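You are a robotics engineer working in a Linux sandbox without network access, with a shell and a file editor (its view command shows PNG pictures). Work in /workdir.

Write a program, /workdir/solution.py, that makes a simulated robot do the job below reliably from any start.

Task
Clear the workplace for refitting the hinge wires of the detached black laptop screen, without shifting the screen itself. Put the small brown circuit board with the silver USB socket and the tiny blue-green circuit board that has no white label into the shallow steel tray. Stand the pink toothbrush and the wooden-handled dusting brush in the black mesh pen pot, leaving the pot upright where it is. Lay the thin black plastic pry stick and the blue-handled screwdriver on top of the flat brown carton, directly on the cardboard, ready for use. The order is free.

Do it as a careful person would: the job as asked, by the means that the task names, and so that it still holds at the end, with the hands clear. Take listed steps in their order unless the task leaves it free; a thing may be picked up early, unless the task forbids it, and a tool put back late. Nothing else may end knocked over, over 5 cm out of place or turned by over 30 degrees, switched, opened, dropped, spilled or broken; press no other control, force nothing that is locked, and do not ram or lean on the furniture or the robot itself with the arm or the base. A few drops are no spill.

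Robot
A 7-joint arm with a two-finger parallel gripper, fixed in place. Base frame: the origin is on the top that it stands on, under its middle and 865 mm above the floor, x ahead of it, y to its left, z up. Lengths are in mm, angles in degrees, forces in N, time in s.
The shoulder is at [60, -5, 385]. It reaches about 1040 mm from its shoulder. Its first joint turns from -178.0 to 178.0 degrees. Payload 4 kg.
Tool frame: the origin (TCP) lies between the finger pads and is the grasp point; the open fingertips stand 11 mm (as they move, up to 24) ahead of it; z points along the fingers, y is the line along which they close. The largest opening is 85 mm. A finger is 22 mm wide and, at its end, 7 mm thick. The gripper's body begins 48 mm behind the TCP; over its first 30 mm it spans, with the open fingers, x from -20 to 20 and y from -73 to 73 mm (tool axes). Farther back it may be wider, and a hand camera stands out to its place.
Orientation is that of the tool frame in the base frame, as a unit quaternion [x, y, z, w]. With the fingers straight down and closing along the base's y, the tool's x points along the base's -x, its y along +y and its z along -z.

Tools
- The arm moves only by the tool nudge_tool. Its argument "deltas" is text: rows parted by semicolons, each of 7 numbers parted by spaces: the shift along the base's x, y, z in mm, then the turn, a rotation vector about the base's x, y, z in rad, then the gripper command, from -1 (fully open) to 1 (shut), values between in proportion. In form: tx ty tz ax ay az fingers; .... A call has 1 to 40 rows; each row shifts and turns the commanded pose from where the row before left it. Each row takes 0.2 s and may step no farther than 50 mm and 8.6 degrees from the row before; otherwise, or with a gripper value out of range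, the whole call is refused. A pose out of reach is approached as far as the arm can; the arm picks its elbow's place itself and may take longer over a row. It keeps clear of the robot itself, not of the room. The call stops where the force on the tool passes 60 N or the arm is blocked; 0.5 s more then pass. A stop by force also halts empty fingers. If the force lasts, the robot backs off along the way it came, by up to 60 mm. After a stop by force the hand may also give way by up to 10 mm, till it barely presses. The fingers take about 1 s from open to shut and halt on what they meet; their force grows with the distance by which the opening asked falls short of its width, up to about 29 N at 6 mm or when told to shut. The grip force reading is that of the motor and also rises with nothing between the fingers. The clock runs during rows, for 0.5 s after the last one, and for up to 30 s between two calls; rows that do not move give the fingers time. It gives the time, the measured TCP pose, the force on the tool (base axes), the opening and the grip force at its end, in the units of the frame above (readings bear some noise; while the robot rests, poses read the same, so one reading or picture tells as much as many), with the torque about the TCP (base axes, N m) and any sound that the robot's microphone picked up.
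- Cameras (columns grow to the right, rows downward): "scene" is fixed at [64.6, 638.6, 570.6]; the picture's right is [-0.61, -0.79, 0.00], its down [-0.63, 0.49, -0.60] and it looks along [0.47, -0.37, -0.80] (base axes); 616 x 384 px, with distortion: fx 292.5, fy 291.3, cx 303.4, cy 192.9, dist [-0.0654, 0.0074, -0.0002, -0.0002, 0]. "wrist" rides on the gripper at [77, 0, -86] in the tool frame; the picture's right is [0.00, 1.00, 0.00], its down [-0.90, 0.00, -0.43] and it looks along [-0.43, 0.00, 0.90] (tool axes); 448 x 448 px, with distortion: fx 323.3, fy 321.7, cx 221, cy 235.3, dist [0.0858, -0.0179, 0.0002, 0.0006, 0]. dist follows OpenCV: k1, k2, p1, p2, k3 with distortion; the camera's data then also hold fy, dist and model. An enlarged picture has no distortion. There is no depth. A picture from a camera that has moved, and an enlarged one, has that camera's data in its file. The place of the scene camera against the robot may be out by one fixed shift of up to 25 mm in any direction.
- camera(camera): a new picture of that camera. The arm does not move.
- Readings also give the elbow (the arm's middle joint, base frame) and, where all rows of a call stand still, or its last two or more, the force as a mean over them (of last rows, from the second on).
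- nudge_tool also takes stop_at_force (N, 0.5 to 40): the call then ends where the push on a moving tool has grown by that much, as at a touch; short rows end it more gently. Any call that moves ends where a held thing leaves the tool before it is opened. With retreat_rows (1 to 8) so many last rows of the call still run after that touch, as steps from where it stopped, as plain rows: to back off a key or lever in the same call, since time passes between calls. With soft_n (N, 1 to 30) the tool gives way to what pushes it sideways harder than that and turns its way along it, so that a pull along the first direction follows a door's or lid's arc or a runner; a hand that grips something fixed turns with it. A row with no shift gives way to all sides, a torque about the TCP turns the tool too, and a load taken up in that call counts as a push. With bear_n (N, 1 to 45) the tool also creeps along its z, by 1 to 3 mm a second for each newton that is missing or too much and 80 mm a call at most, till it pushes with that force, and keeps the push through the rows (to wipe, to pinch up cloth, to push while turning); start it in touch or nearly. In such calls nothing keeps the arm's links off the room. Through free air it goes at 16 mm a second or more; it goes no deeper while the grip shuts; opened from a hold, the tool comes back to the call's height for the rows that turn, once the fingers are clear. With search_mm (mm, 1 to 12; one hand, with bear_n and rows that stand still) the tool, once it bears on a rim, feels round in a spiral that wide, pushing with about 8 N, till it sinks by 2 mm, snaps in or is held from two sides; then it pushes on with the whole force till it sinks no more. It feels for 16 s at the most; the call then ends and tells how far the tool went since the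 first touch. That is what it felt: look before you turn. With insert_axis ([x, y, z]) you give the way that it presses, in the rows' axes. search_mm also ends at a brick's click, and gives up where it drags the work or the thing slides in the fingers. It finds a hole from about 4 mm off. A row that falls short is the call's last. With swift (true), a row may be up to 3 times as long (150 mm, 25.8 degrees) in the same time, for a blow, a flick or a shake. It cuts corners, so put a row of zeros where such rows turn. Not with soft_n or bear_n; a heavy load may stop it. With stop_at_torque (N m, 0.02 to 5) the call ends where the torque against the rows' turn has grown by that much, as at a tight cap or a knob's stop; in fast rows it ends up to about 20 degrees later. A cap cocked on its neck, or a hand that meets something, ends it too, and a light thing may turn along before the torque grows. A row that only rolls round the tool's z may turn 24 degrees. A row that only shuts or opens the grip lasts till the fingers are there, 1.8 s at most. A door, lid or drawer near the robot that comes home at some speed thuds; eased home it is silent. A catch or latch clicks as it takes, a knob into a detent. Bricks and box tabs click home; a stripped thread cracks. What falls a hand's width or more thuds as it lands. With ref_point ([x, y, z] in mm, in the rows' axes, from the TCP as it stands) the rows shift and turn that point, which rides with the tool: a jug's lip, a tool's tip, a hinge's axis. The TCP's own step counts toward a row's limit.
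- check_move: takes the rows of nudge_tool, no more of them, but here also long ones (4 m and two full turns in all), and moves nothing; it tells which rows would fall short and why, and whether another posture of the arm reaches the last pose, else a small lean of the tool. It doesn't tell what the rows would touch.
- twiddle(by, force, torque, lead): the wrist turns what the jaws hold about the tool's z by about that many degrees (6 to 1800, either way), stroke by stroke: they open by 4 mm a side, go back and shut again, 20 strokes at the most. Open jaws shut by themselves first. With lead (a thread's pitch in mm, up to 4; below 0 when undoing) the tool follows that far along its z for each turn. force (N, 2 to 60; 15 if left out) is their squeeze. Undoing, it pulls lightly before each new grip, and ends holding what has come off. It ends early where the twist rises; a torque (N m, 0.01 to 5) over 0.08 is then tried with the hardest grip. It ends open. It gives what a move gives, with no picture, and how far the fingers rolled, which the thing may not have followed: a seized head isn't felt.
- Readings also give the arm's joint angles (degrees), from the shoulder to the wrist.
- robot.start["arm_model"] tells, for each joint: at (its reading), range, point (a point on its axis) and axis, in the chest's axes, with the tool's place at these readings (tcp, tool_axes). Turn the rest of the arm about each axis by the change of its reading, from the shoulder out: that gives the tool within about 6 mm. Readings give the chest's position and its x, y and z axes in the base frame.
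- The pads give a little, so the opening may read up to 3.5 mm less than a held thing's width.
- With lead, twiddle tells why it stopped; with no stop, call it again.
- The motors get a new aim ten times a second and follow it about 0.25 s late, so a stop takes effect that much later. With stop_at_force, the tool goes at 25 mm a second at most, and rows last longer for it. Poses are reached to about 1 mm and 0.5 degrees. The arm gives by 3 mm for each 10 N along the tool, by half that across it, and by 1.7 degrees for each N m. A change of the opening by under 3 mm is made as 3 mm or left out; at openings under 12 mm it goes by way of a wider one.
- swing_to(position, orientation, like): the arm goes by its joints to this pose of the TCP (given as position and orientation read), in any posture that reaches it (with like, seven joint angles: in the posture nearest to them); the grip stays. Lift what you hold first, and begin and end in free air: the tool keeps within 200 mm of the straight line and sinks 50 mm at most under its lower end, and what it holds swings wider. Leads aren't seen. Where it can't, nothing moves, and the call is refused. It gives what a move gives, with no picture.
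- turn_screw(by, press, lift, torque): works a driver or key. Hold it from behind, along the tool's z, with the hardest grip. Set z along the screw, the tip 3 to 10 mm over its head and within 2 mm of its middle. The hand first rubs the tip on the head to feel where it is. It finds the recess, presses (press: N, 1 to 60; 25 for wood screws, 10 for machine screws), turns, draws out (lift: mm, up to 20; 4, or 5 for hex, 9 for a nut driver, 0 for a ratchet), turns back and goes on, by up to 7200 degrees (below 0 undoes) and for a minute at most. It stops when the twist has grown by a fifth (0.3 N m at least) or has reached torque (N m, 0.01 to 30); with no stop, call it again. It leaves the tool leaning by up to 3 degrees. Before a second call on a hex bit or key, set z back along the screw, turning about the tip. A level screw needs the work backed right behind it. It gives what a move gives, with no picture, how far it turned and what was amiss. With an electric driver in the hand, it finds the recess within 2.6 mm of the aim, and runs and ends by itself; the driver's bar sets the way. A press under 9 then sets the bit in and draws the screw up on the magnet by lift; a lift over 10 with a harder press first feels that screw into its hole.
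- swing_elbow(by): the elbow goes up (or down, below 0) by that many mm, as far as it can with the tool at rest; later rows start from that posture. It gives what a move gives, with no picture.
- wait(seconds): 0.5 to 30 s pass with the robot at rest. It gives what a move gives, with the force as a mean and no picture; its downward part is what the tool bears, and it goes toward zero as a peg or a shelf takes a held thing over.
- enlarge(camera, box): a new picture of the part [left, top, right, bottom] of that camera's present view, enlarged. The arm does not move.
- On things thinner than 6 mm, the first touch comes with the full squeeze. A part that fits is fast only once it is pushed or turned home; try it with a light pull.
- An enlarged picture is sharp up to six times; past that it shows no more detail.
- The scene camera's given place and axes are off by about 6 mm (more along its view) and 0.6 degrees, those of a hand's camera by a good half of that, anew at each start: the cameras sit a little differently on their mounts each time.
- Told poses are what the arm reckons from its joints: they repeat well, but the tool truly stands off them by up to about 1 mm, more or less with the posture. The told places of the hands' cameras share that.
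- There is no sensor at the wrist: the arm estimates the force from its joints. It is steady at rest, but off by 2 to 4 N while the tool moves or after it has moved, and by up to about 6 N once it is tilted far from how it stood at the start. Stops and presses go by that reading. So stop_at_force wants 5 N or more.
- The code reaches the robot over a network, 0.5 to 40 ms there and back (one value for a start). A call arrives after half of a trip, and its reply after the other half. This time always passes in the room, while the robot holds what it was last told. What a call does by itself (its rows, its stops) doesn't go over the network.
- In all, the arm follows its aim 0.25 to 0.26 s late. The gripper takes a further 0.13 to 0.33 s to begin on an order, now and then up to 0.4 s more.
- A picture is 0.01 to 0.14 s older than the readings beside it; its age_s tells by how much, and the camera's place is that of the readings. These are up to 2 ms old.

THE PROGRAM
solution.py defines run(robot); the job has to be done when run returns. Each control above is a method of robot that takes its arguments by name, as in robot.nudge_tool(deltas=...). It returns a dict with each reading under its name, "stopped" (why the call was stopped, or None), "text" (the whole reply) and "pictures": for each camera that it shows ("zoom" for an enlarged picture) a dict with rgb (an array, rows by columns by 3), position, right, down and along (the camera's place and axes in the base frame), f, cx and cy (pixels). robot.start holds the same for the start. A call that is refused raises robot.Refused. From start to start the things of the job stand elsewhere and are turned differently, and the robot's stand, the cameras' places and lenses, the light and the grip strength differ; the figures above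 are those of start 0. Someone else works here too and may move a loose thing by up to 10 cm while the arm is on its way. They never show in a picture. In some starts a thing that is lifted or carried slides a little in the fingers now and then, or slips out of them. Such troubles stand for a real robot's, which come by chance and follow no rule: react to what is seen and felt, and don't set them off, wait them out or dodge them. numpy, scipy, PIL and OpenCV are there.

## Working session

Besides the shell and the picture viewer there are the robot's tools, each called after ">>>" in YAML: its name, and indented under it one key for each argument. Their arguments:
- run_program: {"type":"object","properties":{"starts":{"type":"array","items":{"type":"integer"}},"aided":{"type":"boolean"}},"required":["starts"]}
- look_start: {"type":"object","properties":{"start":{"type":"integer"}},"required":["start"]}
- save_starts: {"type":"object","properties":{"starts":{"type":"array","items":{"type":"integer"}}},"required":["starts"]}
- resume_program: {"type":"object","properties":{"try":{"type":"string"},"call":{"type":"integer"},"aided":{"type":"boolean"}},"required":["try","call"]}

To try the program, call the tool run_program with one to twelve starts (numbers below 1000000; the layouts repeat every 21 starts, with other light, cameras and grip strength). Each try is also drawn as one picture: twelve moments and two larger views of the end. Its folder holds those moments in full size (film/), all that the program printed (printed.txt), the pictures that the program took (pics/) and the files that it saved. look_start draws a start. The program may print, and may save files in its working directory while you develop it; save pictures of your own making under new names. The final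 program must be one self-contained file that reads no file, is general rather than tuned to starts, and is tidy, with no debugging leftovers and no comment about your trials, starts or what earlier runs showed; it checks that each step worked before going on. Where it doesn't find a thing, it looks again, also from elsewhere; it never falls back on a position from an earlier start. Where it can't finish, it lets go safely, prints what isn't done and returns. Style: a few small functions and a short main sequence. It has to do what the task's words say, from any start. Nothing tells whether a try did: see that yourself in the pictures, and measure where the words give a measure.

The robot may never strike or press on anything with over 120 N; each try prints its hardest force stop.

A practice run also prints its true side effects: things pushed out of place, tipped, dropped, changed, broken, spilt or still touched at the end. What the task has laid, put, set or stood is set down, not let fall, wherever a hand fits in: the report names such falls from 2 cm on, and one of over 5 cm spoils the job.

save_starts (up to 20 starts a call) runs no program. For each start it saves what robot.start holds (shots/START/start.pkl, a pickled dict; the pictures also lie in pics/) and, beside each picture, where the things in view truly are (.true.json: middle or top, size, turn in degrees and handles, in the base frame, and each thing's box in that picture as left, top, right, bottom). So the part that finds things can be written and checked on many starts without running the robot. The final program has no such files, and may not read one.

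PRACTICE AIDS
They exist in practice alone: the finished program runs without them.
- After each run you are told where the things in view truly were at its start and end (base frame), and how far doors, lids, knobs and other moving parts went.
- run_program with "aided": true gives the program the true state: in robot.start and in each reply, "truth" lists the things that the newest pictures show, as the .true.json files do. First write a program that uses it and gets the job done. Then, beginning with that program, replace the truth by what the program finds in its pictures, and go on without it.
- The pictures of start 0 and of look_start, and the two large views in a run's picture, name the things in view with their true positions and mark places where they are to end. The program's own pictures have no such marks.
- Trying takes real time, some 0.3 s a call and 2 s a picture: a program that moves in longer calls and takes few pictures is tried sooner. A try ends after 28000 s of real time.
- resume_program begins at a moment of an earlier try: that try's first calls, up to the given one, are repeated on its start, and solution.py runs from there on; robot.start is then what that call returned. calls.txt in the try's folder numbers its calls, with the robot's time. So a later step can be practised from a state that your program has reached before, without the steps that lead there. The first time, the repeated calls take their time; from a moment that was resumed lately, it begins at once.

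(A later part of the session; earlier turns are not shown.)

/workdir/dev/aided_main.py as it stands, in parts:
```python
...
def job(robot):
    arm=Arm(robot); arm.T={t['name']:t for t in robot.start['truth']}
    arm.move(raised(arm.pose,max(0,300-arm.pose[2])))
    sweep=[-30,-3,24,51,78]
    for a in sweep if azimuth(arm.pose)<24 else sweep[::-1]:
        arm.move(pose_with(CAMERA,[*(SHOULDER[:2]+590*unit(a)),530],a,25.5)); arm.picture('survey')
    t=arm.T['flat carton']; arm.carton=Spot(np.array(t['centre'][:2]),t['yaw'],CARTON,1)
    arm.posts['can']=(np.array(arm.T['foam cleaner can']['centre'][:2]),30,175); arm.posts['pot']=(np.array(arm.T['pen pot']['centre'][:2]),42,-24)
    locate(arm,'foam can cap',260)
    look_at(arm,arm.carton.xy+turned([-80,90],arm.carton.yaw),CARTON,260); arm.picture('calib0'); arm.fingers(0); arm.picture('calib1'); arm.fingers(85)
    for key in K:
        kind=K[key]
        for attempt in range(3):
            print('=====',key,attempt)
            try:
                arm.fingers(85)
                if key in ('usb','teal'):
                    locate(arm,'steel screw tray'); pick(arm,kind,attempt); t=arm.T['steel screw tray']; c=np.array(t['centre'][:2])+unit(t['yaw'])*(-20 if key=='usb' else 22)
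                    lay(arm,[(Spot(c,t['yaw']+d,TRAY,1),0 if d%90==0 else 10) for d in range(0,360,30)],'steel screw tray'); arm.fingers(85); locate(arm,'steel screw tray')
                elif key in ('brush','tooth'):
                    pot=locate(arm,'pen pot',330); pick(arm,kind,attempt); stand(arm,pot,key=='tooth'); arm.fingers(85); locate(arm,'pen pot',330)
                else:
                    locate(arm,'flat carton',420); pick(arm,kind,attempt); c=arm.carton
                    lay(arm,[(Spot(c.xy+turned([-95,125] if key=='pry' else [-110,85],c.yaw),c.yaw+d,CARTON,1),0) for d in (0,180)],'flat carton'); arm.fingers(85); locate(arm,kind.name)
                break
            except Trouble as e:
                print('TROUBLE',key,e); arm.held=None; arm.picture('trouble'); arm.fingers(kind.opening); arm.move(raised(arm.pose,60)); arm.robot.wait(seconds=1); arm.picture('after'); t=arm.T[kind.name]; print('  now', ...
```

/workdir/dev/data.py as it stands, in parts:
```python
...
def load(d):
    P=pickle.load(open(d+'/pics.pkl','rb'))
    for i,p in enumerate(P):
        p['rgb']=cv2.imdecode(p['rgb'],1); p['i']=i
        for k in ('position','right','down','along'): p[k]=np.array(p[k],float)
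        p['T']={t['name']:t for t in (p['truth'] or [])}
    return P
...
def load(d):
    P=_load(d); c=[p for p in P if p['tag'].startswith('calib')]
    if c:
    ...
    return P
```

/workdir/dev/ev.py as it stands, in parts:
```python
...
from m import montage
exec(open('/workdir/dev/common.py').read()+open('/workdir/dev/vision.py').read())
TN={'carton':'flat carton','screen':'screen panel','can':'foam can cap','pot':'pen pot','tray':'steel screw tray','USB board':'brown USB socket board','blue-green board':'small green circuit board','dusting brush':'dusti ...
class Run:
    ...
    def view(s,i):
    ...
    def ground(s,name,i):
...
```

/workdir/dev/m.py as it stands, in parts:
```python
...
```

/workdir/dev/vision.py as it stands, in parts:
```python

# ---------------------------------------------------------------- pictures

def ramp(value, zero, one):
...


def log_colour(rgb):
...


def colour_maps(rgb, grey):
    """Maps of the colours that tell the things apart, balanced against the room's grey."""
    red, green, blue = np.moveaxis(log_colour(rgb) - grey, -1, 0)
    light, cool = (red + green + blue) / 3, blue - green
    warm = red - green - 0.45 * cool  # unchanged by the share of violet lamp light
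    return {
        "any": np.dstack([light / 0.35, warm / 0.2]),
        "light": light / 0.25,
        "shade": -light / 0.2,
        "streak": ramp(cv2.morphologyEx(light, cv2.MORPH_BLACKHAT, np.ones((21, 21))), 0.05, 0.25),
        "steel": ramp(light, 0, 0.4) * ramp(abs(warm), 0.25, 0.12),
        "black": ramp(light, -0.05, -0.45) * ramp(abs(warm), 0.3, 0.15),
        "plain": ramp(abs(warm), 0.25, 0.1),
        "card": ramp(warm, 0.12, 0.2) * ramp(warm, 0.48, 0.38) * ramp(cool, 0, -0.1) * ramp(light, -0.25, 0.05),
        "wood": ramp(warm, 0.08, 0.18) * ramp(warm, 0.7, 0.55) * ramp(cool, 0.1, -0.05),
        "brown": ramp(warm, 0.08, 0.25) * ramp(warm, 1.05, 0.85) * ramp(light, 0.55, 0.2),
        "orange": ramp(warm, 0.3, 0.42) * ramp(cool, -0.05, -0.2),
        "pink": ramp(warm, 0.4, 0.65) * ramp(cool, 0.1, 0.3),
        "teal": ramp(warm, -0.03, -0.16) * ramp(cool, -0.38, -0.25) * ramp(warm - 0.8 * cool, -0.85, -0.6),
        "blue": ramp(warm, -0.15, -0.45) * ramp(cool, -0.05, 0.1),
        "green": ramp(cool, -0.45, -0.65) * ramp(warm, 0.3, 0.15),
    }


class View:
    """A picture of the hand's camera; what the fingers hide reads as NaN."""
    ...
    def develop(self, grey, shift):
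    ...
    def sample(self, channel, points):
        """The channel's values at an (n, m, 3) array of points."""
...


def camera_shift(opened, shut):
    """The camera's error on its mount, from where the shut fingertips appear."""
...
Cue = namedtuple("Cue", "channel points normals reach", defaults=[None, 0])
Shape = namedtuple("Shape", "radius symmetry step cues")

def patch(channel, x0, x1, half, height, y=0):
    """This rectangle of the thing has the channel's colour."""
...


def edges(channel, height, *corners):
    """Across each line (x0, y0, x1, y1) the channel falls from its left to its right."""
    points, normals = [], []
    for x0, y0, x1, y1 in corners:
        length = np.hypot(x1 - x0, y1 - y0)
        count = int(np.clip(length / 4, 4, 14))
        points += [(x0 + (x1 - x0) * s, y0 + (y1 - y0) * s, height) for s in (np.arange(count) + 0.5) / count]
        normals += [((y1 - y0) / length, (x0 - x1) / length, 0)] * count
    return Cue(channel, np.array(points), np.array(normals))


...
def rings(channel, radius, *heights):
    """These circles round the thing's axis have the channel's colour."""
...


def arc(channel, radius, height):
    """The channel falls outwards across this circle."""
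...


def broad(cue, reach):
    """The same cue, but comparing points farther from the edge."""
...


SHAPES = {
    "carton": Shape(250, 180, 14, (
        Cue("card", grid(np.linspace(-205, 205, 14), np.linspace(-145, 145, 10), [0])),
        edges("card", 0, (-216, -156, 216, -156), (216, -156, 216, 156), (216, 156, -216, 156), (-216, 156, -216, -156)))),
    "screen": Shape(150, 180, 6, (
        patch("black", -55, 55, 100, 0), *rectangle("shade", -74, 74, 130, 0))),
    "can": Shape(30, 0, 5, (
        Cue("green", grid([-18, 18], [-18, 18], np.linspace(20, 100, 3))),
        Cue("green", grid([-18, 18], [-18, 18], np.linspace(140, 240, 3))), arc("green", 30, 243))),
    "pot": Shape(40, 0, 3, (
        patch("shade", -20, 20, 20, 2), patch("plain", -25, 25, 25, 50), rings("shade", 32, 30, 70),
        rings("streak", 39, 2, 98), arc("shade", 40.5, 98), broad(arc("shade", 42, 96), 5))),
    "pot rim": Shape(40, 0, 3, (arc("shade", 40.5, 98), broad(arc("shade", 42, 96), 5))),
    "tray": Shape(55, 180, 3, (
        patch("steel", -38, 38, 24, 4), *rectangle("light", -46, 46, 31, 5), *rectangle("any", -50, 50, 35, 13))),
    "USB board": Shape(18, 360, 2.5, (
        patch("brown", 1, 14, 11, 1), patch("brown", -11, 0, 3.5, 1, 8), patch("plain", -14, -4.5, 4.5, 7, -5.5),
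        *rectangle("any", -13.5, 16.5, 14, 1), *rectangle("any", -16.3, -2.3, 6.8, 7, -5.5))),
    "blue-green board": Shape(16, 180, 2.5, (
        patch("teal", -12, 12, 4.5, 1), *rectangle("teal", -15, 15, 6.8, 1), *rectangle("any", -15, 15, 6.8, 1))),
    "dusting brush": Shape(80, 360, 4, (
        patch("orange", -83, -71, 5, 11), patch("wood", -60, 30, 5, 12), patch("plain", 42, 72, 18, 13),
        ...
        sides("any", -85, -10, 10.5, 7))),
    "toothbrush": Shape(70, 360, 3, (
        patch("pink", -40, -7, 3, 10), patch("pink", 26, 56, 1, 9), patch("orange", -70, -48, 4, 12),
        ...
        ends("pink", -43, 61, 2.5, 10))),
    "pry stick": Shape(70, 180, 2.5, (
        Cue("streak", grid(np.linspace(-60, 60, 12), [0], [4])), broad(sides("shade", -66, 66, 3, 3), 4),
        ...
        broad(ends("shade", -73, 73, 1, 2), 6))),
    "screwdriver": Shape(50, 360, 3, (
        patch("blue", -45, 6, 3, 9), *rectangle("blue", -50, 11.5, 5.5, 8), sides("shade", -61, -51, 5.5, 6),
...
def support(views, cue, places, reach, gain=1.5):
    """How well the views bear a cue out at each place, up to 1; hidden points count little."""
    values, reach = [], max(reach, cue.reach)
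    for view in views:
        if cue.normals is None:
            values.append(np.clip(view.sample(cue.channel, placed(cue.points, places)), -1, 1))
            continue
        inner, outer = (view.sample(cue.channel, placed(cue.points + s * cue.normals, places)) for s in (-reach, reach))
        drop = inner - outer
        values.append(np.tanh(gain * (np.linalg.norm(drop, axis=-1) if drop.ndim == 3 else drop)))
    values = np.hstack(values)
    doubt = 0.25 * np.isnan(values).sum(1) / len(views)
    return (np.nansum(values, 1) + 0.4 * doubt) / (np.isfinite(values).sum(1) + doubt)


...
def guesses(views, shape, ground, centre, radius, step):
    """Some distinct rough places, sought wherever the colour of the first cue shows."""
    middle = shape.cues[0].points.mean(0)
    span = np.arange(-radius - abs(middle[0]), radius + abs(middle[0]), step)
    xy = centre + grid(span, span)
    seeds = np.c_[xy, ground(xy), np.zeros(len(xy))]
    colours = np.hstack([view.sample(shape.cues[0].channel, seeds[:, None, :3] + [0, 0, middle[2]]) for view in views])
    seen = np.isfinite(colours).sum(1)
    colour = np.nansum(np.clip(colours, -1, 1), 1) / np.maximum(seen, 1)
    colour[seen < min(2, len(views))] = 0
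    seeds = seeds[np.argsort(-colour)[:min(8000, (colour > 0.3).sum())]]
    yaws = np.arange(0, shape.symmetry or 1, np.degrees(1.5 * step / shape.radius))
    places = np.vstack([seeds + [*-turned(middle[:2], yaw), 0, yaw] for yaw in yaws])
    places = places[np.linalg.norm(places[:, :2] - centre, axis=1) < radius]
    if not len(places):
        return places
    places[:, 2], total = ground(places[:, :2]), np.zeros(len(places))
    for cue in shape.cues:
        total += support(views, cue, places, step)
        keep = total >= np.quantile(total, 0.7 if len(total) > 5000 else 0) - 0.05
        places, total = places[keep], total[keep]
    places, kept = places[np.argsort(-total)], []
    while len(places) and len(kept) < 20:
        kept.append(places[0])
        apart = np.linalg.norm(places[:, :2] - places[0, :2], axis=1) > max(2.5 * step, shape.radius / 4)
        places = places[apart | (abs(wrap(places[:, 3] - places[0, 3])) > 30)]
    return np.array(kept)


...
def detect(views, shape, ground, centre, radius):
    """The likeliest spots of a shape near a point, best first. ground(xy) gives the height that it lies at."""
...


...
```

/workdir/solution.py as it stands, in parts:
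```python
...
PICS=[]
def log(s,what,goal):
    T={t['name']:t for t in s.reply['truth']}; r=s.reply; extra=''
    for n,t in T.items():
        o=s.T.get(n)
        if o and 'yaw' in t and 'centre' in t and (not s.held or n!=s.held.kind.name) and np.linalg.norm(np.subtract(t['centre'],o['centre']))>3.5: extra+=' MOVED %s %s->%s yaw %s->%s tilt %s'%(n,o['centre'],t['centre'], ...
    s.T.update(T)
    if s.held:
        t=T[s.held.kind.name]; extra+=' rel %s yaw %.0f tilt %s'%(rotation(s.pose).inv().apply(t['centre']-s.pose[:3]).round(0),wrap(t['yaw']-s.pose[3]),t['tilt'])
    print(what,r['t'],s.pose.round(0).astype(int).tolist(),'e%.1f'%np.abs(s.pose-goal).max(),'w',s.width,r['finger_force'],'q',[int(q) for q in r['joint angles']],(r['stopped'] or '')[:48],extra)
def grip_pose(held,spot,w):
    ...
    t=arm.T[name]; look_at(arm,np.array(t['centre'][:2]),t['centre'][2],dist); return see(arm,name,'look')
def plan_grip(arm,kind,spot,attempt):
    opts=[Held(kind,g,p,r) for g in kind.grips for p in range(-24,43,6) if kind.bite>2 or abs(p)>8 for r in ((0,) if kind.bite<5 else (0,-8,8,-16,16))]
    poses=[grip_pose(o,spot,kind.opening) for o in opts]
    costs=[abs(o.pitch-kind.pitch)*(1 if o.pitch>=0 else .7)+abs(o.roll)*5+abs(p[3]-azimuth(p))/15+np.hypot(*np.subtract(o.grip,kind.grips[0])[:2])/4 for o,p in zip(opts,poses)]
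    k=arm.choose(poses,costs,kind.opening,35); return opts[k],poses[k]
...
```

View /workdir/dev/o1.png

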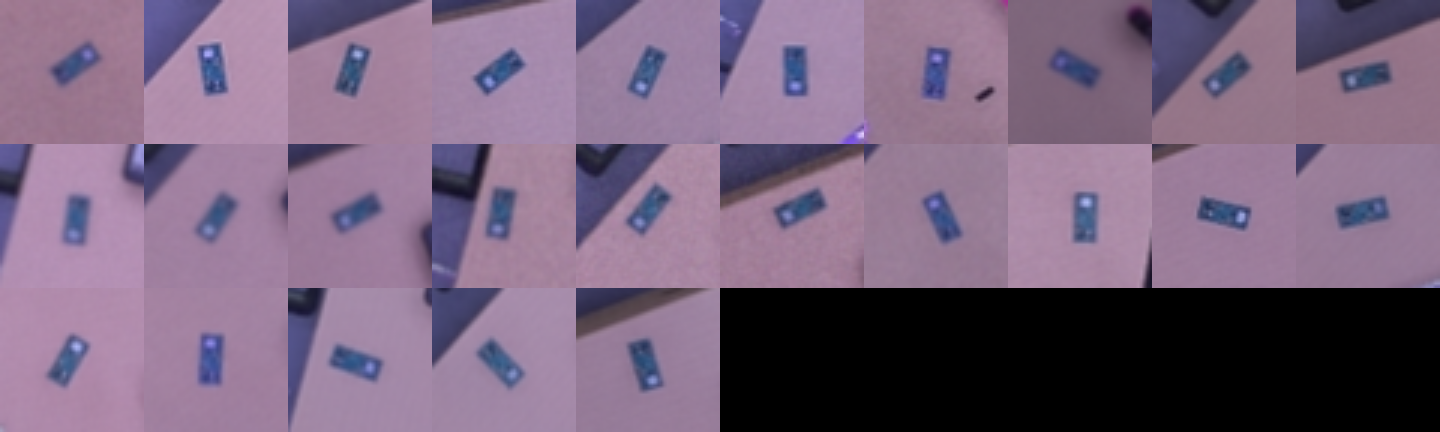

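```bash
cd /workdir; cat > dev/common.py <<'E'
"""Clears the workplace round a detached laptop screen.

Lengths are in mm and angles in degrees, in the robot's base frame. A pose is
[x, y, z, heading, pitch, roll]: the heading is the side on which the hand's camera stands,
the pitch swings the fingers from straight down towards that side.
"""
from collections import Counter, namedtuple
from contextlib import suppress
from functools import partial

import cv2
import numpy as np
from scipy.spatial.transform import Rotation

DESK, TRAY_FLOOR, TRAY_RIM, CARTON_TOP, SCREEN_TOP = -125.0, -121.0, -111.0, -70.0, -64.0
CARTON_HALF, SCREEN_HALF, TRAY_HALF = (216.5, 156.5), (104.0, 140.5), (46.0, 31.0)
POT_RADIUS, POT_HEIGHT, CAN_RADIUS, CAN_HEIGHT = 40.5, 98.0, 30.0, 245.0
SHOULDER, REACH = np.array([60.0, -5.0, 385.0]), 950
CAMERA, CAMERA_AXIS, CAMERA_TILT = np.array([77.0, 0.0, -86.0]), np.array([-0.43, 0.0, 0.9]), 25.5
FLIP = Rotation.from_euler("x", 180, degrees=True)

Spot = namedtuple("Spot", "xy yaw z score", defaults=[1.0])


class Trouble(Exception):
    """A step did not work."""


# ---------------------------------------------------------------- geometry

def wrap(angle):
    return (angle + 180) % 360 - 180


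def unit(angle):
    return np.stack([np.cos(np.radians(angle)), np.sin(np.radians(angle))], -1)


def turned(xy, angle):
    xy = np.asarray(xy)
    return xy[..., :1] * unit(angle) + xy[..., 1:2] * unit(angle + 90)


def length(vectors):
    return np.linalg.norm(vectors, axis=-1)


def azimuth(point):
    return np.degrees(np.arctan2(point[..., 1] - SHOULDER[1], point[..., 0] - SHOULDER[0]))


def grid(*axes):
    return np.stack(np.meshgrid(*axes, indexing="ij"), -1).reshape(-1, len(axes))


def box_distance(xy, spot, half):
    """How far the points lie outside a rectangle (below 0: inside)."""
    beyond = np.abs(turned(xy - spot.xy, -spot.yaw)) - half
    return length(np.maximum(beyond, 0)) + np.minimum(beyond.max(-1), 0)


def rotation(pose):
    return Rotation.from_euler("ZXY", pose[..., [3, 5, 4]] * [1, 1, -1], degrees=True) * FLIP


def pose_with(point, where, heading, pitch, roll=0):
    """The pose that brings a point of the tool to a place."""
    pose = np.array([0, 0, 0, heading, pitch, roll], float)
    pose[:3] = where - rotation(pose).apply(point)
    pose[3] = azimuth(pose) + wrap(heading - azimuth(pose))
    return pose


def raised(pose, by):
    return pose + [0, 0, by, 0, 0, 0]


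def path_through(poses, step):
    """Poses at most one step and 8 degrees apart, on straight lines through the given ones."""
    path = [poses[0]]
    for a, b in zip(poses, poses[1:]):
        count = np.ceil(max(0.1, length((b - a)[:3]) / step, np.abs(b - a)[3:].sum() / 8))
        path += list(np.linspace(a, b, int(count) + 1)[1:])
    return np.array(path)


def fingertip(opening):
    """How far the fingertips stand ahead of the TCP."""
    return float(np.interp(opening, [0, 20, 30, 42, 55, 70, 85], [24, 23.9, 23.3, 22, 19.9, 17, 12]))


E
python3 - <<'E'
s=open('/workdir/dev/vision.py').read()
s=s.replace('''        "teal": ramp(warm, -0.03, -0.16) * ramp(cool, -0.38, -0.25) * ramp(warm - 0.8 * cool, -0.85, -0.6),
''','''        "teal": (ramp(warm, -0.03, -0.16) * ramp(cool, -0.38, -0.25) * ramp(warm - 0.8 * cool, -0.85, -0.6)
                 * ramp(light, -0.85, -0.6)),
''')
s=s.replace('"radius symmetry step cues"','"radius symmetry step distance sure cues"')
for a,b in (('Shape(250, 180, 14, (','Shape(250, 180, 14, 480, 0.35, ('),('Shape(150, 180, 6, (','Shape(150, 180, 6, 480, 0.7, ('),('Shape(30, 0, 5, (','Shape(30, 0, 5, 500, 0.6, ('),
 ('"pot": Shape(40, 0, 3, (','"pot": Shape(40, 0, 3, 380, 0.7, ('),('Shape(55, 180, 3, (','Shape(55, 180, 3, 260, 0.65, ('),('Shape(18, 360, 2.5, (','Shape(18, 360, 2.5, 200, 0.78, ('),
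 ('Shape(16, 180, 2.5, (','Shape(16, 180, 2.5, 200, 0.68, ('),('Shape(80, 360, 4, (','Shape(80, 360, 4, 280, 0.7, ('),('Shape(70, 360, 3, (','Shape(70, 360, 3, 280, 0.65, ('),
 ('Shape(70, 180, 2.5, (','Shape(70, 180, 2.5, 280, 0.82, ('),('Shape(50, 360, 3, (','Shape(50, 360, 3, 280, 0.65, (')):
    assert a in s,a; s=s.replace(a,b)
s=s.replace('''    "pot rim": Shape(40, 0, 3, (arc("shade", 40.5, 98), broad(arc("shade", 42, 96), 5))),\n''','')
s=s.replace('''        patch("shade", -20, 20, 20, 2), patch("plain", -25, 25, 25, 50), rings("shade", 32, 30, 70),
        rings("streak", 39, 2, 98), arc("shade", 40.5, 98), broad(arc("shade", 42, 96), 5))),''','''        rings("shade", 32, 30, 70), rings("streak", 39, 2, POT_HEIGHT), rings("plain", 36, 50),
        arc("shade", POT_RADIUS, POT_HEIGHT), broad(arc("shade", 42, 96), 5))),''')
s=s.replace('np.linalg.norm(drop, axis=-1)','length(drop)').replace('np.linalg.norm(places[:, :2] - centre, axis=1)','length(places[:, :2] - centre)').replace('np.linalg.norm(places[:, :2] - places[0, :2], axis=1)','length(places[:, :2] - places[0, :2])')
s=s.replace('''        length = np.hypot(x1 - x0, y1 - y0)
        count = int(np.clip(length / 4, 4, 14))''','''        span = np.hypot(x1 - x0, y1 - y0)
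        count = int(np.clip(span / 4, 4, 14))''').replace('[((y1 - y0) / length, (x0 - x1) / length, 0)]','[((y1 - y0) / span, (x0 - x1) / span, 0)]')
open('/workdir/dev/vision.py','w').write(s+'\n\n')
E
cat > dev/motion.py <<'E'
# ---------------------------------------------------------------- how the things are gripped

# A grip: its point and turn on the thing, the opening before, the opening asked and the width then held.
Grip = namedtuple("Grip", "x y turn opening squeeze width cost pitch roll", defaults=[0, 0, 0])
# A thing: where it belongs, its size, the best pitch of the hand, the depth that the fingers get, its grips.
Thing = namedtuple("Thing", "goal size pitch bite grips")

THINGS = {
    "USB board": Thing("tray", (33, 28, 7), 12, 5, [Grip(-9.3, -5.5, t, 30, 0, 13.5) for t in (0, 90, 180, 270)]),
    "blue-green board": Thing("tray", (30, 14, 3), 12, 0.5, [
        *(Grip(0, 0, t, 40, 27, 29) for t in (90, 270)), *(Grip(0, 0, t, 24, 11, 12.9, 30) for t in (0, 180))]),
    "dusting brush": Thing("pot", (199, 51, 13), 0, 13, [Grip(48, 0, 0, 66, 0, 46.5)]),
    "toothbrush": Thing("pot", (175, 20, 15), 0, 13, [Grip(36, 0, 0, 30, 0, 12.5)]),
    "pry stick": Thing("carton", (150, 6, 5), 6, 5, [
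        Grip(x, 0, t, 20, 0, 6, abs(x) / 4) for x in (0, -18, 18, -36, 36) for t in (0, 180)]),
    "screwdriver": Thing("carton", (125, 11, 11), 6, 10, [
        Grip(x, 0, t, 25, 0, 10.5, abs(x + 18) / 4) for x in (-18, -32, -5) for t in (0, 180)]),
}


def grip_pose(thing, grip, spot, opening):
    """The pose in which the fingertips just touch the ground on either side of the thing."""
    heading, side = spot.yaw + grip.turn, np.sign(grip.pitch)
    ahead = min(11, thing.bite / 2 / max(np.tan(np.radians(abs(grip.pitch))), 1e-3))
    xy = spot.xy + turned([grip.x, grip.y], spot.yaw) - side * ahead * unit(heading)
    z = spot.z + (opening / 2 + 7) * abs(np.sin(np.radians(grip.roll)))
    return pose_with([-11 * side, 0, fingertip(opening)], [*xy, z], heading, grip.pitch, grip.roll)


def spine(thing, grip):
    """Points along a held thing, from its foot to its head, in the tool's frame."""
    pose = grip_pose(thing, grip, Spot(np.zeros(2), 0, 0), grip.width)
    points = grid(np.linspace(-0.5, 0.5, 7) * thing.size[0], [0], [thing.size[2] / 2])
    return rotation(pose).inv().apply(points - pose[:3])


def fingerprints(pose, opening):
    """Points on the ends of both fingers."""
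    across = np.outer([-1, 1], opening / 2 + np.array([-1, 3.5, 8])).ravel()
    return pose[:3] + rotation(pose).apply(grid(np.linspace(-11, 11, 5), across, [fingertip(opening)]))


# ---------------------------------------------------------------- the room

class Room:
    """Where things were last seen, and the heights and obstacles that follow from that."""

    def __init__(self):
        self.spots, self.pot_filled = {}, False

    def outside(self, name, half, xy):
        return box_distance(xy, self.spots[name], half) if name in self.spots else np.full(xy.shape[:-1], np.inf)

    def height(self, xy):
        screen, carton = self.outside("screen", SCREEN_HALF, xy), self.outside("carton", CARTON_HALF, xy)
        tray = self.outside("tray", TRAY_HALF, xy)
        return np.select([screen < 0, carton < 0, tray < 0, tray < 4],
                         [SCREEN_TOP, CARTON_TOP, TRAY_FLOOR, TRAY_RIM], DESK)

    def seat(self, name, xy):
        """The height at which a thing would lie at these points; NaN where it is not sought."""
        if name in ("carton", "screen", "can"):
            return np.full(len(xy), SCREEN_TOP if name == "screen" else CARTON_TOP)
        if name in ("pot", "tray"):
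            return np.where(self.height(xy) < CARTON_TOP, DESK, np.nan)
        if name == "pry stick":  # the screen's black rim looks just like it
            return np.where(self.outside("screen", SCREEN_HALF, xy) > 8, self.height(xy), np.nan)
        return self.height(xy)

    def posts(self):
        """The tall obstacles, as (xy, radius, top)."""
        if "can" in self.spots:
            yield self.spots["can"].xy, CAN_RADIUS, CARTON_TOP + CAN_HEIGHT
        if "pot" in self.spots:
            xy = self.spots["pot"].xy
            yield xy, POT_RADIUS + 2, DESK + POT_HEIGHT + 3
            if self.pot_filled:
                yield xy + 55 * unit(azimuth(xy)), 40, DESK + 185

    def clearance(self, points):
        xy, z = points[..., :2], points[..., 2]
        beside_carton = np.maximum(self.outside("carton", CARTON_HALF, xy) - 4, 0)
        gaps = [z - DESK + 8, np.hypot(beside_carton, np.maximum(z - CARTON_TOP, 0)) + 8]
        gaps += [np.hypot(np.maximum(length(xy - centre) - radius, 0), np.maximum(z - top, 0))
                 for centre, radius, top in self.posts()]
        return np.min(gaps, axis=0)


# ---------------------------------------------------------------- the arm

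Load = namedtuple("Load", "name grip origin")


class Arm:
    """Moves the hand, keeps it clear of the room and notices when what it holds is lost."""

    def __init__(self, robot, room):
        self.robot, self.room, self.command, self.load = robot, room, -1.0, None
        self.read(robot.start, azimuth(np.array(robot.start["position"])) + robot.start["joint angles"][6])

    def read(self, reply, heading):
        yaw, roll, pitch = (Rotation.from_quat(reply["orientation"]) * FLIP).as_euler("ZXY", degrees=True)
        self.pose = np.array([*reply["position"], heading + wrap(yaw - heading), -pitch, roll])
        self.width, self.joints, self.stopped = reply["gripper_width"], reply["joint angles"], reply.get("stopped")

    def send(self, path, **options):
        turns = rotation(path)
        rows = np.c_[np.diff(path[:, :3], axis=0), (turns[1:] * turns[:-1].inv()).as_rotvec()]
        deltas = ";".join(" ".join(f"{value:.4f}" for value in (*row, self.command)) for row in rows)
        self.read(self.robot.nudge_tool(deltas=deltas, **options), path[len(path) // 2, 3])
        if self.load and self.width < (self.load.grip.width + self.load.grip.squeeze) / 2:
            name, self.load = self.load.name, None
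            self.room.spots[name] = Spot(self.pose[:2], 0, self.room.height(self.pose[:2]))
            raise Trouble(f"the {name} slipped out")

    def fingers(self, opening):
        command = float(np.clip(1 - opening / 42.7, -1, 1))
        if command != self.command:
            self.command = command
            self.send(np.array([self.pose, self.pose]))

    def move(self, *poses, step=40):
        path = path_through([self.pose, *poses], step)
        for k in range(1, len(path), 40):
            self.send(path[k - 1:k + 40])
            if np.abs(self.pose - path[k:k + 40][-1]).max() > 12:
                raise Trouble(f"the arm fell short ({self.stopped})")

    def feel(self, *poses, step=3, force=5):
        """Moves slowly through the poses; tells whether a touch ended that."""
        self.send(path_through([self.pose, *poses], step), stop_at_force=force)
        return bool(self.stopped)

    def margins(self, poses, opening, loaded=False):
        """How far each pose is from an obstacle or from the limits of the arm."""
        balls = [(0, 0, z, 45) for z in range(-110, -340, -45)] + [(80, 0, -95, 28)]
        for side in (-1, 1):
            balls += [(0, side * (opening / 2 + 10), 0, 12), (0, side * max(42, opening / 2 + 8), -48, 25),
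                      (55, side * 28, -160, 28)]
        if loaded:
            thing = THINGS[self.load.name]
            balls += [(*point, thing.size[1] / 3) for point in spine(thing, self.load.grip)]
        balls, axes = np.array(balls), rotation(poses).as_matrix()
        gaps = self.room.clearance(poses[:, None, :3] + np.einsum("nij,kj->nki", axes, balls[:, :3])) - balls[:, 3]
        stretch = length(poses[:, :3] - 309.5 * axes[:, :, 2] - SHOULDER)
        return np.min([gaps.min(1), 740 - stretch, stretch - 270, 170 - abs(poses[:, 3] - azimuth(poses))], axis=0)

    def choose(self, poses, costs, opening):
        """The index of the cheapest pose that is free to be reached from above."""
        poses = np.array(poses)
        margins = np.minimum(self.margins(poses, opening), self.margins(raised(poses, 40), opening))
        if margins.max() < 6:
            raise Trouble("no pose is within reach and clear")
        costs = np.array(costs) + abs(poses[:, 3] - azimuth(poses)) / 15 + np.maximum(18 - margins, 0) ** 2
        return int(np.argmin(np.where(margins < 6, np.inf, costs)))

    def spare(self, route):
        """The least room to spare on a route; near its ends, it may be as tight as they are."""
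        margins = self.margins(path_through([self.pose, *route], 16), self.width, bool(self.load))
        growth = 3.0 * np.arange(len(margins))
        return (margins - np.minimum(np.minimum(margins[0] + growth, margins[-1] + growth[::-1]), 24)).min()

    def cross_to(self, goal):
        """Goes to a pose by the lowest route that is clear."""
        routes, outward = [], np.r_[100 * unit(azimuth((self.pose + goal) / 2)), 0, 0, 0, 0]
        for height in range(-15, 340, 45):
            a, b = (raised(pose, max(height - pose[2], 0)) for pose in (self.pose, goal))
            routes += [[a, b, goal], [a, (a + b) / 2 + outward, b, goal]]
        spare = np.array([self.spare(route) for route in routes])
        if spare.max() < -24:
            raise Trouble("no route is clear")
        self.move(*routes[np.argmax(spare >= min(spare.max(), 0) - 2)])

    def travel(self, goal):
        """Goes to a pose with the elbow up; the hand swings level or back only in the arm's plane."""
        if abs(self.joints[2]) > 20:
            self.read(self.robot.swing_elbow(by=200), self.pose[3])
        for pose in (self.pose, goal):
            if pose[4] > 50:
                self.cross_to(np.r_[pose[:3], azimuth(pose), 35, 0])
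        self.cross_to(goal)

    def let_go(self, opening):
        """Opens the fingers and draws them back."""
        self.load = None
        self.fingers(opening)
        self.move(raised(self.pose, 20) - np.r_[rotation(self.pose).apply([0, 0, 65]), 0, 0, 0], step=18)


# ---------------------------------------------------------------- the eye

class Eye:
    """Finds things with the hand's camera and enters them in the room."""

    SWEEPS = [(590, 530), (700, 440), (500, 440)]  # the camera's distance from the shoulder, and its height

    def __init__(self, arm, room):
        self.arm, self.room, self.sweeps = arm, room, 0
        self.grey, self.shift, self.overview, self.view = None, np.zeros(3), [], None

    def snap(self):
        rows, columns = self.arm.robot.start["pictures"]["wrist"]["rgb"].shape[:2]
        reply = self.arm.robot.enlarge(camera="wrist", box=[0, 0, columns, rows])
        return View(reply["pictures"]["zoom"], self.arm.pose, self.arm.width)

    def survey(self):
        """Takes a row of pictures from high up, each time from elsewhere."""
        radius, height = self.SWEEPS[self.sweeps % len(self.SWEEPS)]
        self.sweeps, views, headings = self.sweeps + 1, [], np.linspace(-33, 81, 7)
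        self.arm.fingers(85)
        for heading in headings if azimuth(self.arm.pose) < headings.mean() else headings[::-1]:
            where = [*(SHOULDER[:2] + radius * unit(heading)), height]
            self.arm.travel(pose_with(CAMERA, where, heading, CAMERA_TILT + max(radius - 600, 0) / 12))
            views.append(self.snap())
        if self.grey is None:
            self.grey = np.median([log_colour(view.rgb[:280]) for view in views], axis=(0, 1, 2))
        self.overview = [view.develop(self.grey, self.shift) for view in views]

    def look(self, spot, distance):
        """Looks at a spot from as nearly above it as the room allows."""
        self.arm.fingers(85)
        options = grid([0, 60, 130, 220], [0, -40, 40], np.arange(-20, 25, 5))
        poses = [pose_with(CAMERA + (distance + farther) * CAMERA_AXIS, [*spot.xy, spot.z],
                           azimuth(spot.xy) + turn, CAMERA_TILT + tilt) for farther, turn, tilt in options]
        self.arm.travel(poses[self.arm.choose(poses, abs(options) @ [0.25, 0.2, 1], 85)])
        self.view = self.snap().develop(self.grey, self.shift)
        return self.view

    def calibrate(self, spots):
        """Measures the camera's error, with light cardboard behind the fingertips."""
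        for spot in spots:
            opened = self.look(spot._replace(xy=spot.xy + 45 * unit(azimuth(spot.xy))), 480)
            self.arm.fingers(0)
            opened.shift = np.zeros(3)
            shift = camera_shift(opened, self.snap())
            if shift is not None:
                self.shift = shift
                self.overview = [view.develop(self.grey, shift) for view in self.overview]
                return
        raise Trouble("the camera could not be calibrated")

    def search(self, views, name, centre=SHOULDER[:2], radius=REACH):
        return detect(views, SHAPES[name], partial(self.room.seat, name), centre, radius)

    def leads(self, name):
        """Places worth a close look: where the thing last was, then what one survey or another suggests."""
        stale = name in self.room.spots
        if stale:
            yield self.room.spots[name]
        for fresh in (stale, True):
            if fresh:
                self.survey()
            tried = []
            for spot in self.search(self.overview, name):
                if len(tried) < 4 and spot.score > 0.42 and all(length(spot.xy - xy) > 60 for xy in tried):
                    tried.append(spot.xy)
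                    yield spot

    def find(self, name):
        """Looks closely wherever the thing may be, until it is seen for certain."""
        shape = SHAPES[name]
        for lead in self.leads(name):
            with suppress(Trouble):
                spots = self.search([self.look(lead, shape.distance)], name, lead.xy, 130)
                if spots and spots[0].score > shape.sure:
                    self.room.spots[name] = spots[0]
                    return spots[0]
        raise Trouble(f"the {name} was not found")

    def still_there(self, name):
        """Checks, from where the hand is, that a thing has stayed put, and refines its spot."""
        self.view = self.snap().develop(self.grey, self.shift)
        old = self.room.spots[name]
        new = track(self.view, SHAPES[name], old)
        if new.score < SHAPES[name].sure - 0.2:
            return False
        self.room.spots[name] = new
        return length(new.xy - old.xy) < 10 and abs(new.yaw - old.yaw) < 10


E
cat > dev/task.py <<'E'
# ---------------------------------------------------------------- where to grip and where to lay

def clutter(view, spot, prints):
    """For each set of fingerprints, the share that falls on something other than bare ground."""
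    around = np.c_[spot.xy + grid(np.arange(-50, 51, 5), np.arange(-50, 51, 5)), np.full(21 * 21, spot.z)]
    bare = np.nanmedian(view.sample("any", around[None])[0], axis=0)
    return np.nan_to_num(ramp(length(view.sample("any", prints) - bare), 0.6, 1.2), nan=0.3).mean(1)


def bare_cardboard(views, carton):
    """Spots on the carton with room for a tool, best first."""
    places = grid(np.arange(-200, 201, 12), np.arange(-132, 133, 12), [CARTON_TOP], carton.yaw + np.arange(0, 180, 30))
    places[:, :2] = carton.xy + turned(places[:, :2], carton.yaw)
    near, far = (support(views, Cue("card", grid(np.linspace(-x, x, 30), np.linspace(-y, y, 9), [0])), places, 0)
                 for x, y in ((84, 20), (96, 38)))
    scores = 0.85 * near + 0.15 * far
    return [Spot(places[k, :2], places[k, 3], CARTON_TOP, scores[k]) for k in np.argsort(-scores)[:120]]


def crowding(room, name, spot, pose, opening):
    """How closely a board laid here, or the fingers, would come to the tray's wall or to another thing."""
    outline = spot.xy + turned(grid([-0.5, 0, 0.5], [-0.5, 0, 0.5]) * THINGS[name].size[:2], spot.yaw)
    points = np.r_[outline, fingerprints(pose, opening)[:, :2]]
    gaps = [room.outside(other, np.divide(THINGS[other].size[:2], 2), points) for other in THINGS if other != name]
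    return max(7 - np.min([-room.outside("tray", TRAY_HALF, points), *gaps]), 0) ** 2


# ---------------------------------------------------------------- the steps

class Worker:
    """Does and checks the steps of the job."""

    def __init__(self, robot):
        self.room = Room()
        self.arm = Arm(robot, self.room)
        self.eye = Eye(self.arm, self.room)
        self.tries, self.troubles = Counter(), (Trouble, robot.Refused)

    def outline_room(self):
        """Enters the large things as the last survey shows them; tells whether it shows them well."""
        for name in ("carton", "screen", "can"):
            spots = self.eye.search(self.eye.overview, name)
            if not spots or spots[0].score < SHAPES[name].sure - 0.2 * (name == "can"):
                return False
            self.room.spots[name] = spots[0]
        return True

    def explore(self):
        self.arm.move(raised(self.arm.pose, max(300 - self.arm.pose[2], 0)))
        for _ in Eye.SWEEPS:
            self.eye.survey()
            if self.outline_room():
                break
        else:
            raise Trouble("the carton, the screen and the spray can were not all found")
        self.eye.calibrate(bare_cardboard(self.eye.overview, self.room.spots["carton"])[::30])
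        self.outline_room()
        self.eye.find("can")
        with suppress(Trouble):
            self.eye.find("pot")

    def find_pot(self):
        """The pot; once things stand in it, it is known by its place and its rim."""
        if "pot" in self.room.spots:
            self.eye.look(self.room.spots["pot"], SHAPES["pot"].distance)
            if self.eye.still_there("pot"):
                return self.room.spots["pot"]
        return self.eye.find("pot")

    def plan_grip(self, name, spot):
        thing, thin = THINGS[name], THINGS[name].bite < 2  # a thin board is only caught by a corner of the fingers
        grips = [grip._replace(pitch=pitch, roll=roll, cost=grip.cost + 20 * self.tries[name, grip[:3]])
                 for grip in thing.grips for pitch in range(-24, 43, 6) if abs(pitch) > 8 or not thin
                 for roll in ([0] if thin else [0, -8, 8, -16, 16])]
        poses = [grip_pose(thing, grip, spot, grip.opening) for grip in grips]
        prints = np.array([fingerprints(pose, grip.opening) for pose, grip in zip(poses, grips)])
        blocked = (self.room.height(prints[..., :2]) > prints[..., 2] + 7).any(1)
        costs = [grip.cost + abs(grip.pitch - thing.pitch) + 5 * abs(grip.roll) for grip in grips]
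        costs += 100 * clutter(self.eye.view, spot, prints) + 1000 * blocked
        k = self.arm.choose(poses, costs, max(grip.opening for grip in thing.grips))
        if blocked[k]:
            raise Trouble(f"there is no room for the fingers beside the {name}")
        return grips[k]

    def close_in(self, name):
        """Brings the open fingers to just above a thing, checking on the way that it stays put."""
        for _ in range(4):
            grip = self.plan_grip(name, self.eye.find(name))
            self.arm.fingers(grip.opening)

            def pose():
                return grip_pose(THINGS[name], grip, self.room.spots[name], grip.opening)

            self.arm.travel(raised(pose(), 35))
            if self.eye.still_there(name):
                self.arm.move(raised(pose(), 15))
                if self.eye.still_there(name):
                    self.arm.move(raised(pose(), 13))
                    return grip, pose()
            self.arm.let_go(grip.opening)
        raise Trouble(f"the {name} did not stay where it was seen")

    def pick(self, name):
        arm, (grip, pose) = self.arm, self.close_in(name)
        self.tries[name, grip[:3]] += 1
        if not arm.feel(raised(pose, -9)) or arm.pose[2] > pose[2] + 3 + THINGS[name].bite / 2:
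            raise Trouble(f"the fingers did not meet the ground beside the {name}")
        if not grip.squeeze:
            arm.move(raised(arm.pose, 0.7 + fingertip(grip.width) - fingertip(grip.opening)))
        arm.fingers(grip.squeeze)
        if abs(arm.width - grip.width) > (0.7 if grip.squeeze else 3):
            arm.let_go(grip.opening)
            raise Trouble(f"the fingers missed the {name}")
        arm.load = Load(name, grip, self.room.spots[name])
        arm.move(raised(pose, 15), step=5)
        arm.move(raised(pose, 40), step=15)
        self.tries[name, grip[:3]] -= 1

    def lay(self, spots, cost, slack=7):
        """Sets the held thing down at the cheapest spot; it is released only where it has touched."""
        arm, (name, grip, _) = self.arm, self.arm.load
        opening = grip.width + 9
        options = [(spot, tilt) for spot in spots for tilt in (0, 6, -6, 12, -12)]
        poses = [grip_pose(THINGS[name], grip._replace(pitch=grip.pitch + tilt), spot, opening) for spot, tilt in options]
        k = arm.choose(poses, [cost(spot, pose, opening) + 6 * abs(tilt) for (spot, tilt), pose in zip(options, poses)], opening)
        arm.travel(raised(poses[k], 20))
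        if not arm.feel(raised(poses[k], -9)) or arm.pose[2] > poses[k][2] + slack:
            raise Trouble(f"the {name} did not come to rest where it should")
        arm.move(raised(arm.pose, 0.7))
        self.room.spots[name] = options[k][0]
        arm.let_go(opening)

    def put_in_tray(self, name):
        tray = self.eye.find("tray")
        self.pick(name)
        spots = [Spot(tray.xy + turned(xy, tray.yaw), tray.yaw + turn, TRAY_FLOOR)
                 for xy in grid([-22, -18, 18, 22], [-3, 0, 3]) for turn in range(0, 360, 30)]
        self.lay(spots, lambda spot, pose, opening: crowding(self.room, name, spot, pose, opening)
                 - length(spot.xy - tray.xy) / 2)

    def lay_on_carton(self, name):
        carton = self.room.spots["carton"]
        spots = bare_cardboard([self.eye.look(carton, SHAPES["carton"].distance)], carton)
        self.pick(name)
        origin = self.arm.load.origin
        self.lay(spots + [spot._replace(yaw=spot.yaw + 180) for spot in spots],
                 lambda spot, pose, opening: 2000 * (1 - spot.score) + length(spot.xy - origin.xy) / 20)

    def stand_in_pot(self, name):
        """Lowers a brush handle first, leaning away from the robot; the toothbrush goes beside the other."""
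        arm, pot = self.arm, self.find_pot()
        self.pick(name)
        grip, heading = arm.load.grip, azimuth(pot.xy)
        foot, side = spine(THINGS[name], grip)[0], (-1) ** self.tries[name, "pot"]
        self.tries[name, "pot"] += 1
        way = ([(-10, 0, 120, 10), (-12, 6, 70, 10), (-10, 21, 50, 10), (-10, 21, 17, 12), (-10, 21, 2, 12)]
               if name == "toothbrush" else [(-10, 0, 120, 10), (-10, 0, 75, 10), (-16, 0, 17, 22), (-16, 0, 2, 22)])
        above, *inside, bottom = [
            pose_with(foot, [*(pot.xy + turned([x, side * y], heading)), DESK + z], heading, grip.pitch + 90 - lean)
            for x, y, z, lean in way]
        arm.travel(above)
        if not arm.feel(*inside, step=5, force=8):
            arm.feel(bottom)
        if arm.pose[2] > bottom[2] + 20:
            arm.move(above, step=12)
            raise Trouble(f"the {name} did not reach the bottom of the pot")
        self.room.pot_filled = True
        arm.let_go(grip.opening)
        arm.move(raised(arm.pose, 60))

    def is_done(self, name):
        """Looks whether a thing is where it belongs."""
        goal = THINGS[name].goal
        with suppress(*self.troubles):
            if goal == "pot":
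                pot = self.find_pot()
                channel, share = ("pink", 0.025) if name == "toothbrush" else ("wood", 0.09)
                mouth = np.vstack([rings(channel, radius, POT_HEIGHT).points for radius in range(8, 37, 4)])
                return support([self.eye.view], Cue(channel, mouth), np.array([[*pot.xy, DESK, 0]]), 0)[0] > share
            if goal == "tray":
                self.eye.find("tray")
            spot = self.eye.find(name)
            ends = spot.xy + np.outer([-0.3, 0.3], THINGS[name].size[0] * unit(spot.yaw))
            return (self.room.height(ends) == (TRAY_FLOOR if goal == "tray" else CARTON_TOP)).all()
        return False

    def free_hand(self):
        """Leaves the hand empty and clear; what it still holds goes back where it came from."""
        with suppress(*self.troubles):
            if self.arm.load:
                return self.lay([self.arm.load.origin], lambda *_: 0, slack=20)
        with suppress(*self.troubles):
            if self.arm.load:
                self.arm.feel(raised(self.arm.pose, DESK - self.arm.pose[2]), step=(self.arm.pose[2] - DESK) / 39)
            self.arm.let_go(self.arm.width + 12)

    def see_to(self, name):
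        """Brings a thing to where it belongs; one that fell there is taken up again and set down."""
        goal = THINGS[name].goal
        step = {"tray": self.put_in_tray, "pot": self.stand_in_pot, "carton": self.lay_on_carton}[goal]
        for attempt in range(4):
            try:
                step(name)
                settled = True
            except self.troubles as trouble:
                print(f"{name}: {trouble}")
                self.free_hand()
                settled = goal == "pot" or attempt >= 2
            if settled and self.is_done(name):
                return


def run(robot):
    worker, left = Worker(robot), list(THINGS)
    try:
        worker.explore()
        for _ in range(2):
            for name in left:
                worker.see_to(name)
            left = [name for name in reversed(THINGS) if not worker.is_done(name)][::-1]
            if not left:
                break
    except worker.troubles as trouble:
        print(trouble)
        worker.free_hand()
    print("Not done: " + ", ".join(f"the {name} is not in its place" for name in left) if left else "All done.")
E
cat > dev/harness.py <<'E'


# ================= development harness (not part of the final program)
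import pickle, time, traceback
TN={'carton':'flat carton','can':'foam cleaner can','pot':'pen pot','tray':'steel screw tray','USB board':'brown USB socket board','blue-green board':'small green circuit board','dusting brush':'dusting brush','toothbrush':'pink toothbrush','pry stick':'plastic pry stick','screwdriver':'small cross screwdriver'}
LOG=open('log.txt','w'); PICS=[]; TRUTH={}; STATE={'tag':'','t':0}
def log(*a): LOG.write(' '.join(map(str,a))+'\n'); LOG.flush()
_print=print
def print(*a): log('PRINT',*a); _print('[%.0f]'%STATE['t'],*a)
def R0(x): return np.round(np.asarray(x,float)).astype(int).tolist()
def note_truth(reply,held=None):
    out=''
    for t in reply.get('truth') or []:
        o=TRUTH.get(t['name']); TRUTH[t['name']]=t
        if o and 'yaw' in t and 'centre' in t and t['name']!=held and length(np.subtract(t['centre'],o['centre']))>3.5: out+=' MOVED %s %s->%s yaw %s->%s tilt %s'%(t['name'],o['centre'],t['centre'],o['yaw'],t['yaw'],t.get('tilt'))
    return out
_read=Arm.read
def read(s,reply,heading):
    _read(s,reply,heading); STATE['t']=reply['t']; held=s.load and TN[s.load.name]; extra=note_truth(reply,held)
    if held in TRUTH: t=TRUTH[held]; extra+=' rel %s yaw %.0f tilt %s'%(R0(rotation(s.pose).inv().apply(t['centre']-s.pose[:3])),wrap(t['yaw']-s.pose[3]),t.get('tilt'))
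    log('   ',reply['t'],R0(s.pose),'w',s.width,reply['finger_force'],'q',R0(s.joints),(s.stopped or '')[:44],extra)
Arm.read=read
def snap(s):
    reply=s.arm.robot.enlarge(camera='wrist',box=[0,0,448,448]); e=note_truth(reply); e and log('    pic',e)
    p=dict(reply['pictures']['zoom']); p.update(pose=s.arm.pose.copy(),width=s.arm.width,tag=STATE['tag'],truth=reply.get('truth'),shift=s.shift,grey=s.grey,spots={k:tuple(v) for k,v in s.room.spots.items()})
    p['rgb']=cv2.imencode('.png',p['rgb'])[1]; PICS.append(p)
    return View(reply['pictures']['zoom'],s.arm.pose,s.arm.width)
Eye.snap=snap
def err(name,sp):
    t=TRUTH.get(TN.get(name))
    if not t: return ''
    sym=SHAPES[name].symmetry; return 'err %s %.1f'%(turned(sp.xy-t['centre'][:2],-t.get('yaw',0)).round(1),(sp.yaw-t['yaw']+sym/2)%sym-sym/2 if sym else 0)
def traced(cls,fn,tag=None,after=None):
    f=getattr(cls,fn)
    def g(s,*a,**k):
        old=STATE['tag']; name=a[0] if a and isinstance(a[0],str) else ''
        if tag: STATE['tag']=tag+(':'+TN.get(name,name) if name else '')
        try: r=f(s,*a,**k)
        except Exception as e: log('!',fn,name,repr(e)); raise
        finally: STATE['tag']=old
        log(fn,name,after(s,a,r) if after else ''); return r
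    setattr(cls,fn,g)
traced(Eye,'survey','survey'); traced(Eye,'calibrate','calib',lambda s,a,r:s.shift.round(1)); traced(Eye,'find','look',lambda s,a,r:'%.2f %s'%(r.score,err(a[0],r)))
traced(Eye,'search',None,lambda s,a,r:'%s n%d pic%d %s'%(a[1],len(a[0]),len(PICS)-1,' '.join('%.2f@%s'%(p.score,R0(p.xy)) for p in r[:3])))
_track=track
def track(view,shape,spot): r=_track(view,shape,spot); log('track %.2f moved %s %.1f pic%d'%(r.score,turned(r.xy-spot.xy,-spot.yaw).round(1),r.yaw-spot.yaw,len(PICS)-1)); return r
traced(Eye,'still_there','hover',lambda s,a,r:'%s %s'%(r,err(a[0],s.room.spots[a[0]])))
traced(Worker,'plan_grip',None,lambda s,a,r:tuple(map(float,r))); traced(Worker,'is_done','check',lambda s,a,r:r); traced(Worker,'pick'); traced(Worker,'lay'); traced(Worker,'see_to','job'); traced(Worker,'free_hand')
_feel=Arm.feel
def feel(s,*p,**k): r=_feel(s,*p,**k); log('feel',r,'%.1f above end'%(s.pose[2]-p[-1][2])); return r
Arm.feel=feel
_run=run
def run(robot):
    t0=time.process_time()
    try: _run(robot)
    finally: pickle.dump(PICS,open('pics.pkl','wb')); log('cpu',time.process_time()-t0)
E
cat > dev/build.sh <<'E'
#!/bin/sh
# build.sh [extra dev files...] ; without arguments builds the final program
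cd /workdir/dev; cat common.py vision.py motion.py task.py "$@" > ../solution.py; python3 -c "import ast;ast.parse(open('/workdir/solution.py').read())"; wc -l ../solution.py
E
chmod +x dev/build.sh; dev/build.sh harness.py
timeout 500 python3 dev/ev.py s 'pot|green|carton' '01[24]_start*' & timeout 500 python3 dev/ev.py c 'pot|green' | tail -7; wait
```

```text
914 ../solution.py
blue-green board look     n 17 err mean [-0.3 -0.2  0.1] sd [0.6 0.4 0.7] score min 0.76 med 0.91 wrong max 0.56 cues 
blue-green board hover    n 17 err mean [-0.2 -0.2  0.2] sd [0.7 0.4 0.8] score min 0.81 med 0.87 wrong max 0.00 cues 
blue-green board low      n 17 err mean [ 0.1 -0.2  0.1] sd [0.8 0.5 0.5] score min 0.56 med 0.79 wrong max 0.00 cues 
pot              look     n 47 err mean [-0.8  0.9  0. ] sd [1.1 1.  0. ] score min 0.61 med 0.70 wrong max 0.57 cues 
time/detect 0.10
  BAD 0 blue-green board true 0.00  false 0.65 [0.64 0.52 0.71 0.76 0.89] [-231.  403.]
  BAD 22 blue-green board true 0.65 [0.56 0.63 0.49 0.97 0.95] false 0.64 [0.51 0.49 0.7  0.84 0.92] [-286.  362.]
  BAD 24 pot true 0.63 [0.87 0.8  0.97 0.38 0.61] false 0.57 [0.64 0.66 0.87 0.45 0.46] [378. -51.]
  BAD 24 blue-green board true 0.62 [0.49 0.54 0.47 0.93 0.9 ] false 0.65 [0.59 0.5  0.75 0.81 0.91] [-283.  363.]
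  BAD 25 pot true 0.00  false 0.60 [0.85 0.4  0.89 0.57 0.69] [-443. -111.]
  BAD 25 blue-green board true 0.50 [0.43 0.51 0.24 0.93 0.9 ] false 0.62 [0.65 0.48 0.7  0.77 0.81] [-236.  346.]
  BAD 26 blue-green board true 0.54 [0.46 0.6  0.29 0.94 0.94] false 0.54 [0.47 0.42 0.56 0.7  0.83] [-235.  339.]
  BAD 27 blue-green board true 0.46 [0.39 0.38 0.24 0.9  0.82] false 0.61 [0.61 0.43 0.66 0.86 0.84] [-236.  343.]
  BAD 28 pot true 0.00  false 0.59 [0.72 0.64 0.94 0.46 0.46] [400. -63.]
  BAD 28 blue-green board true 0.58 [0.52 0.64 0.34 0.96 0.95] false 0.60 [0.59 0.47 0.58 0.77 0.84] [-234.  405.]
carton           err mean [-0.6  1.2  0.1] sd [2.6 2.2 0.3] true min 0.45 med 0.51  false max 0.27 med 0.00  time 1.7
pot              err mean [-1.6 -2.7  0. ] sd [2.2 5.7 0. ] true min 0.00 med 0.63  false max 0.60 med 0.57  time 0.7
blue-green board err mean [-0.7 -0.2  0.9] sd [2.4 2.  2.6] true min 0.00 med 0.60  false max 0.65 med 0.62  time 0.9
```

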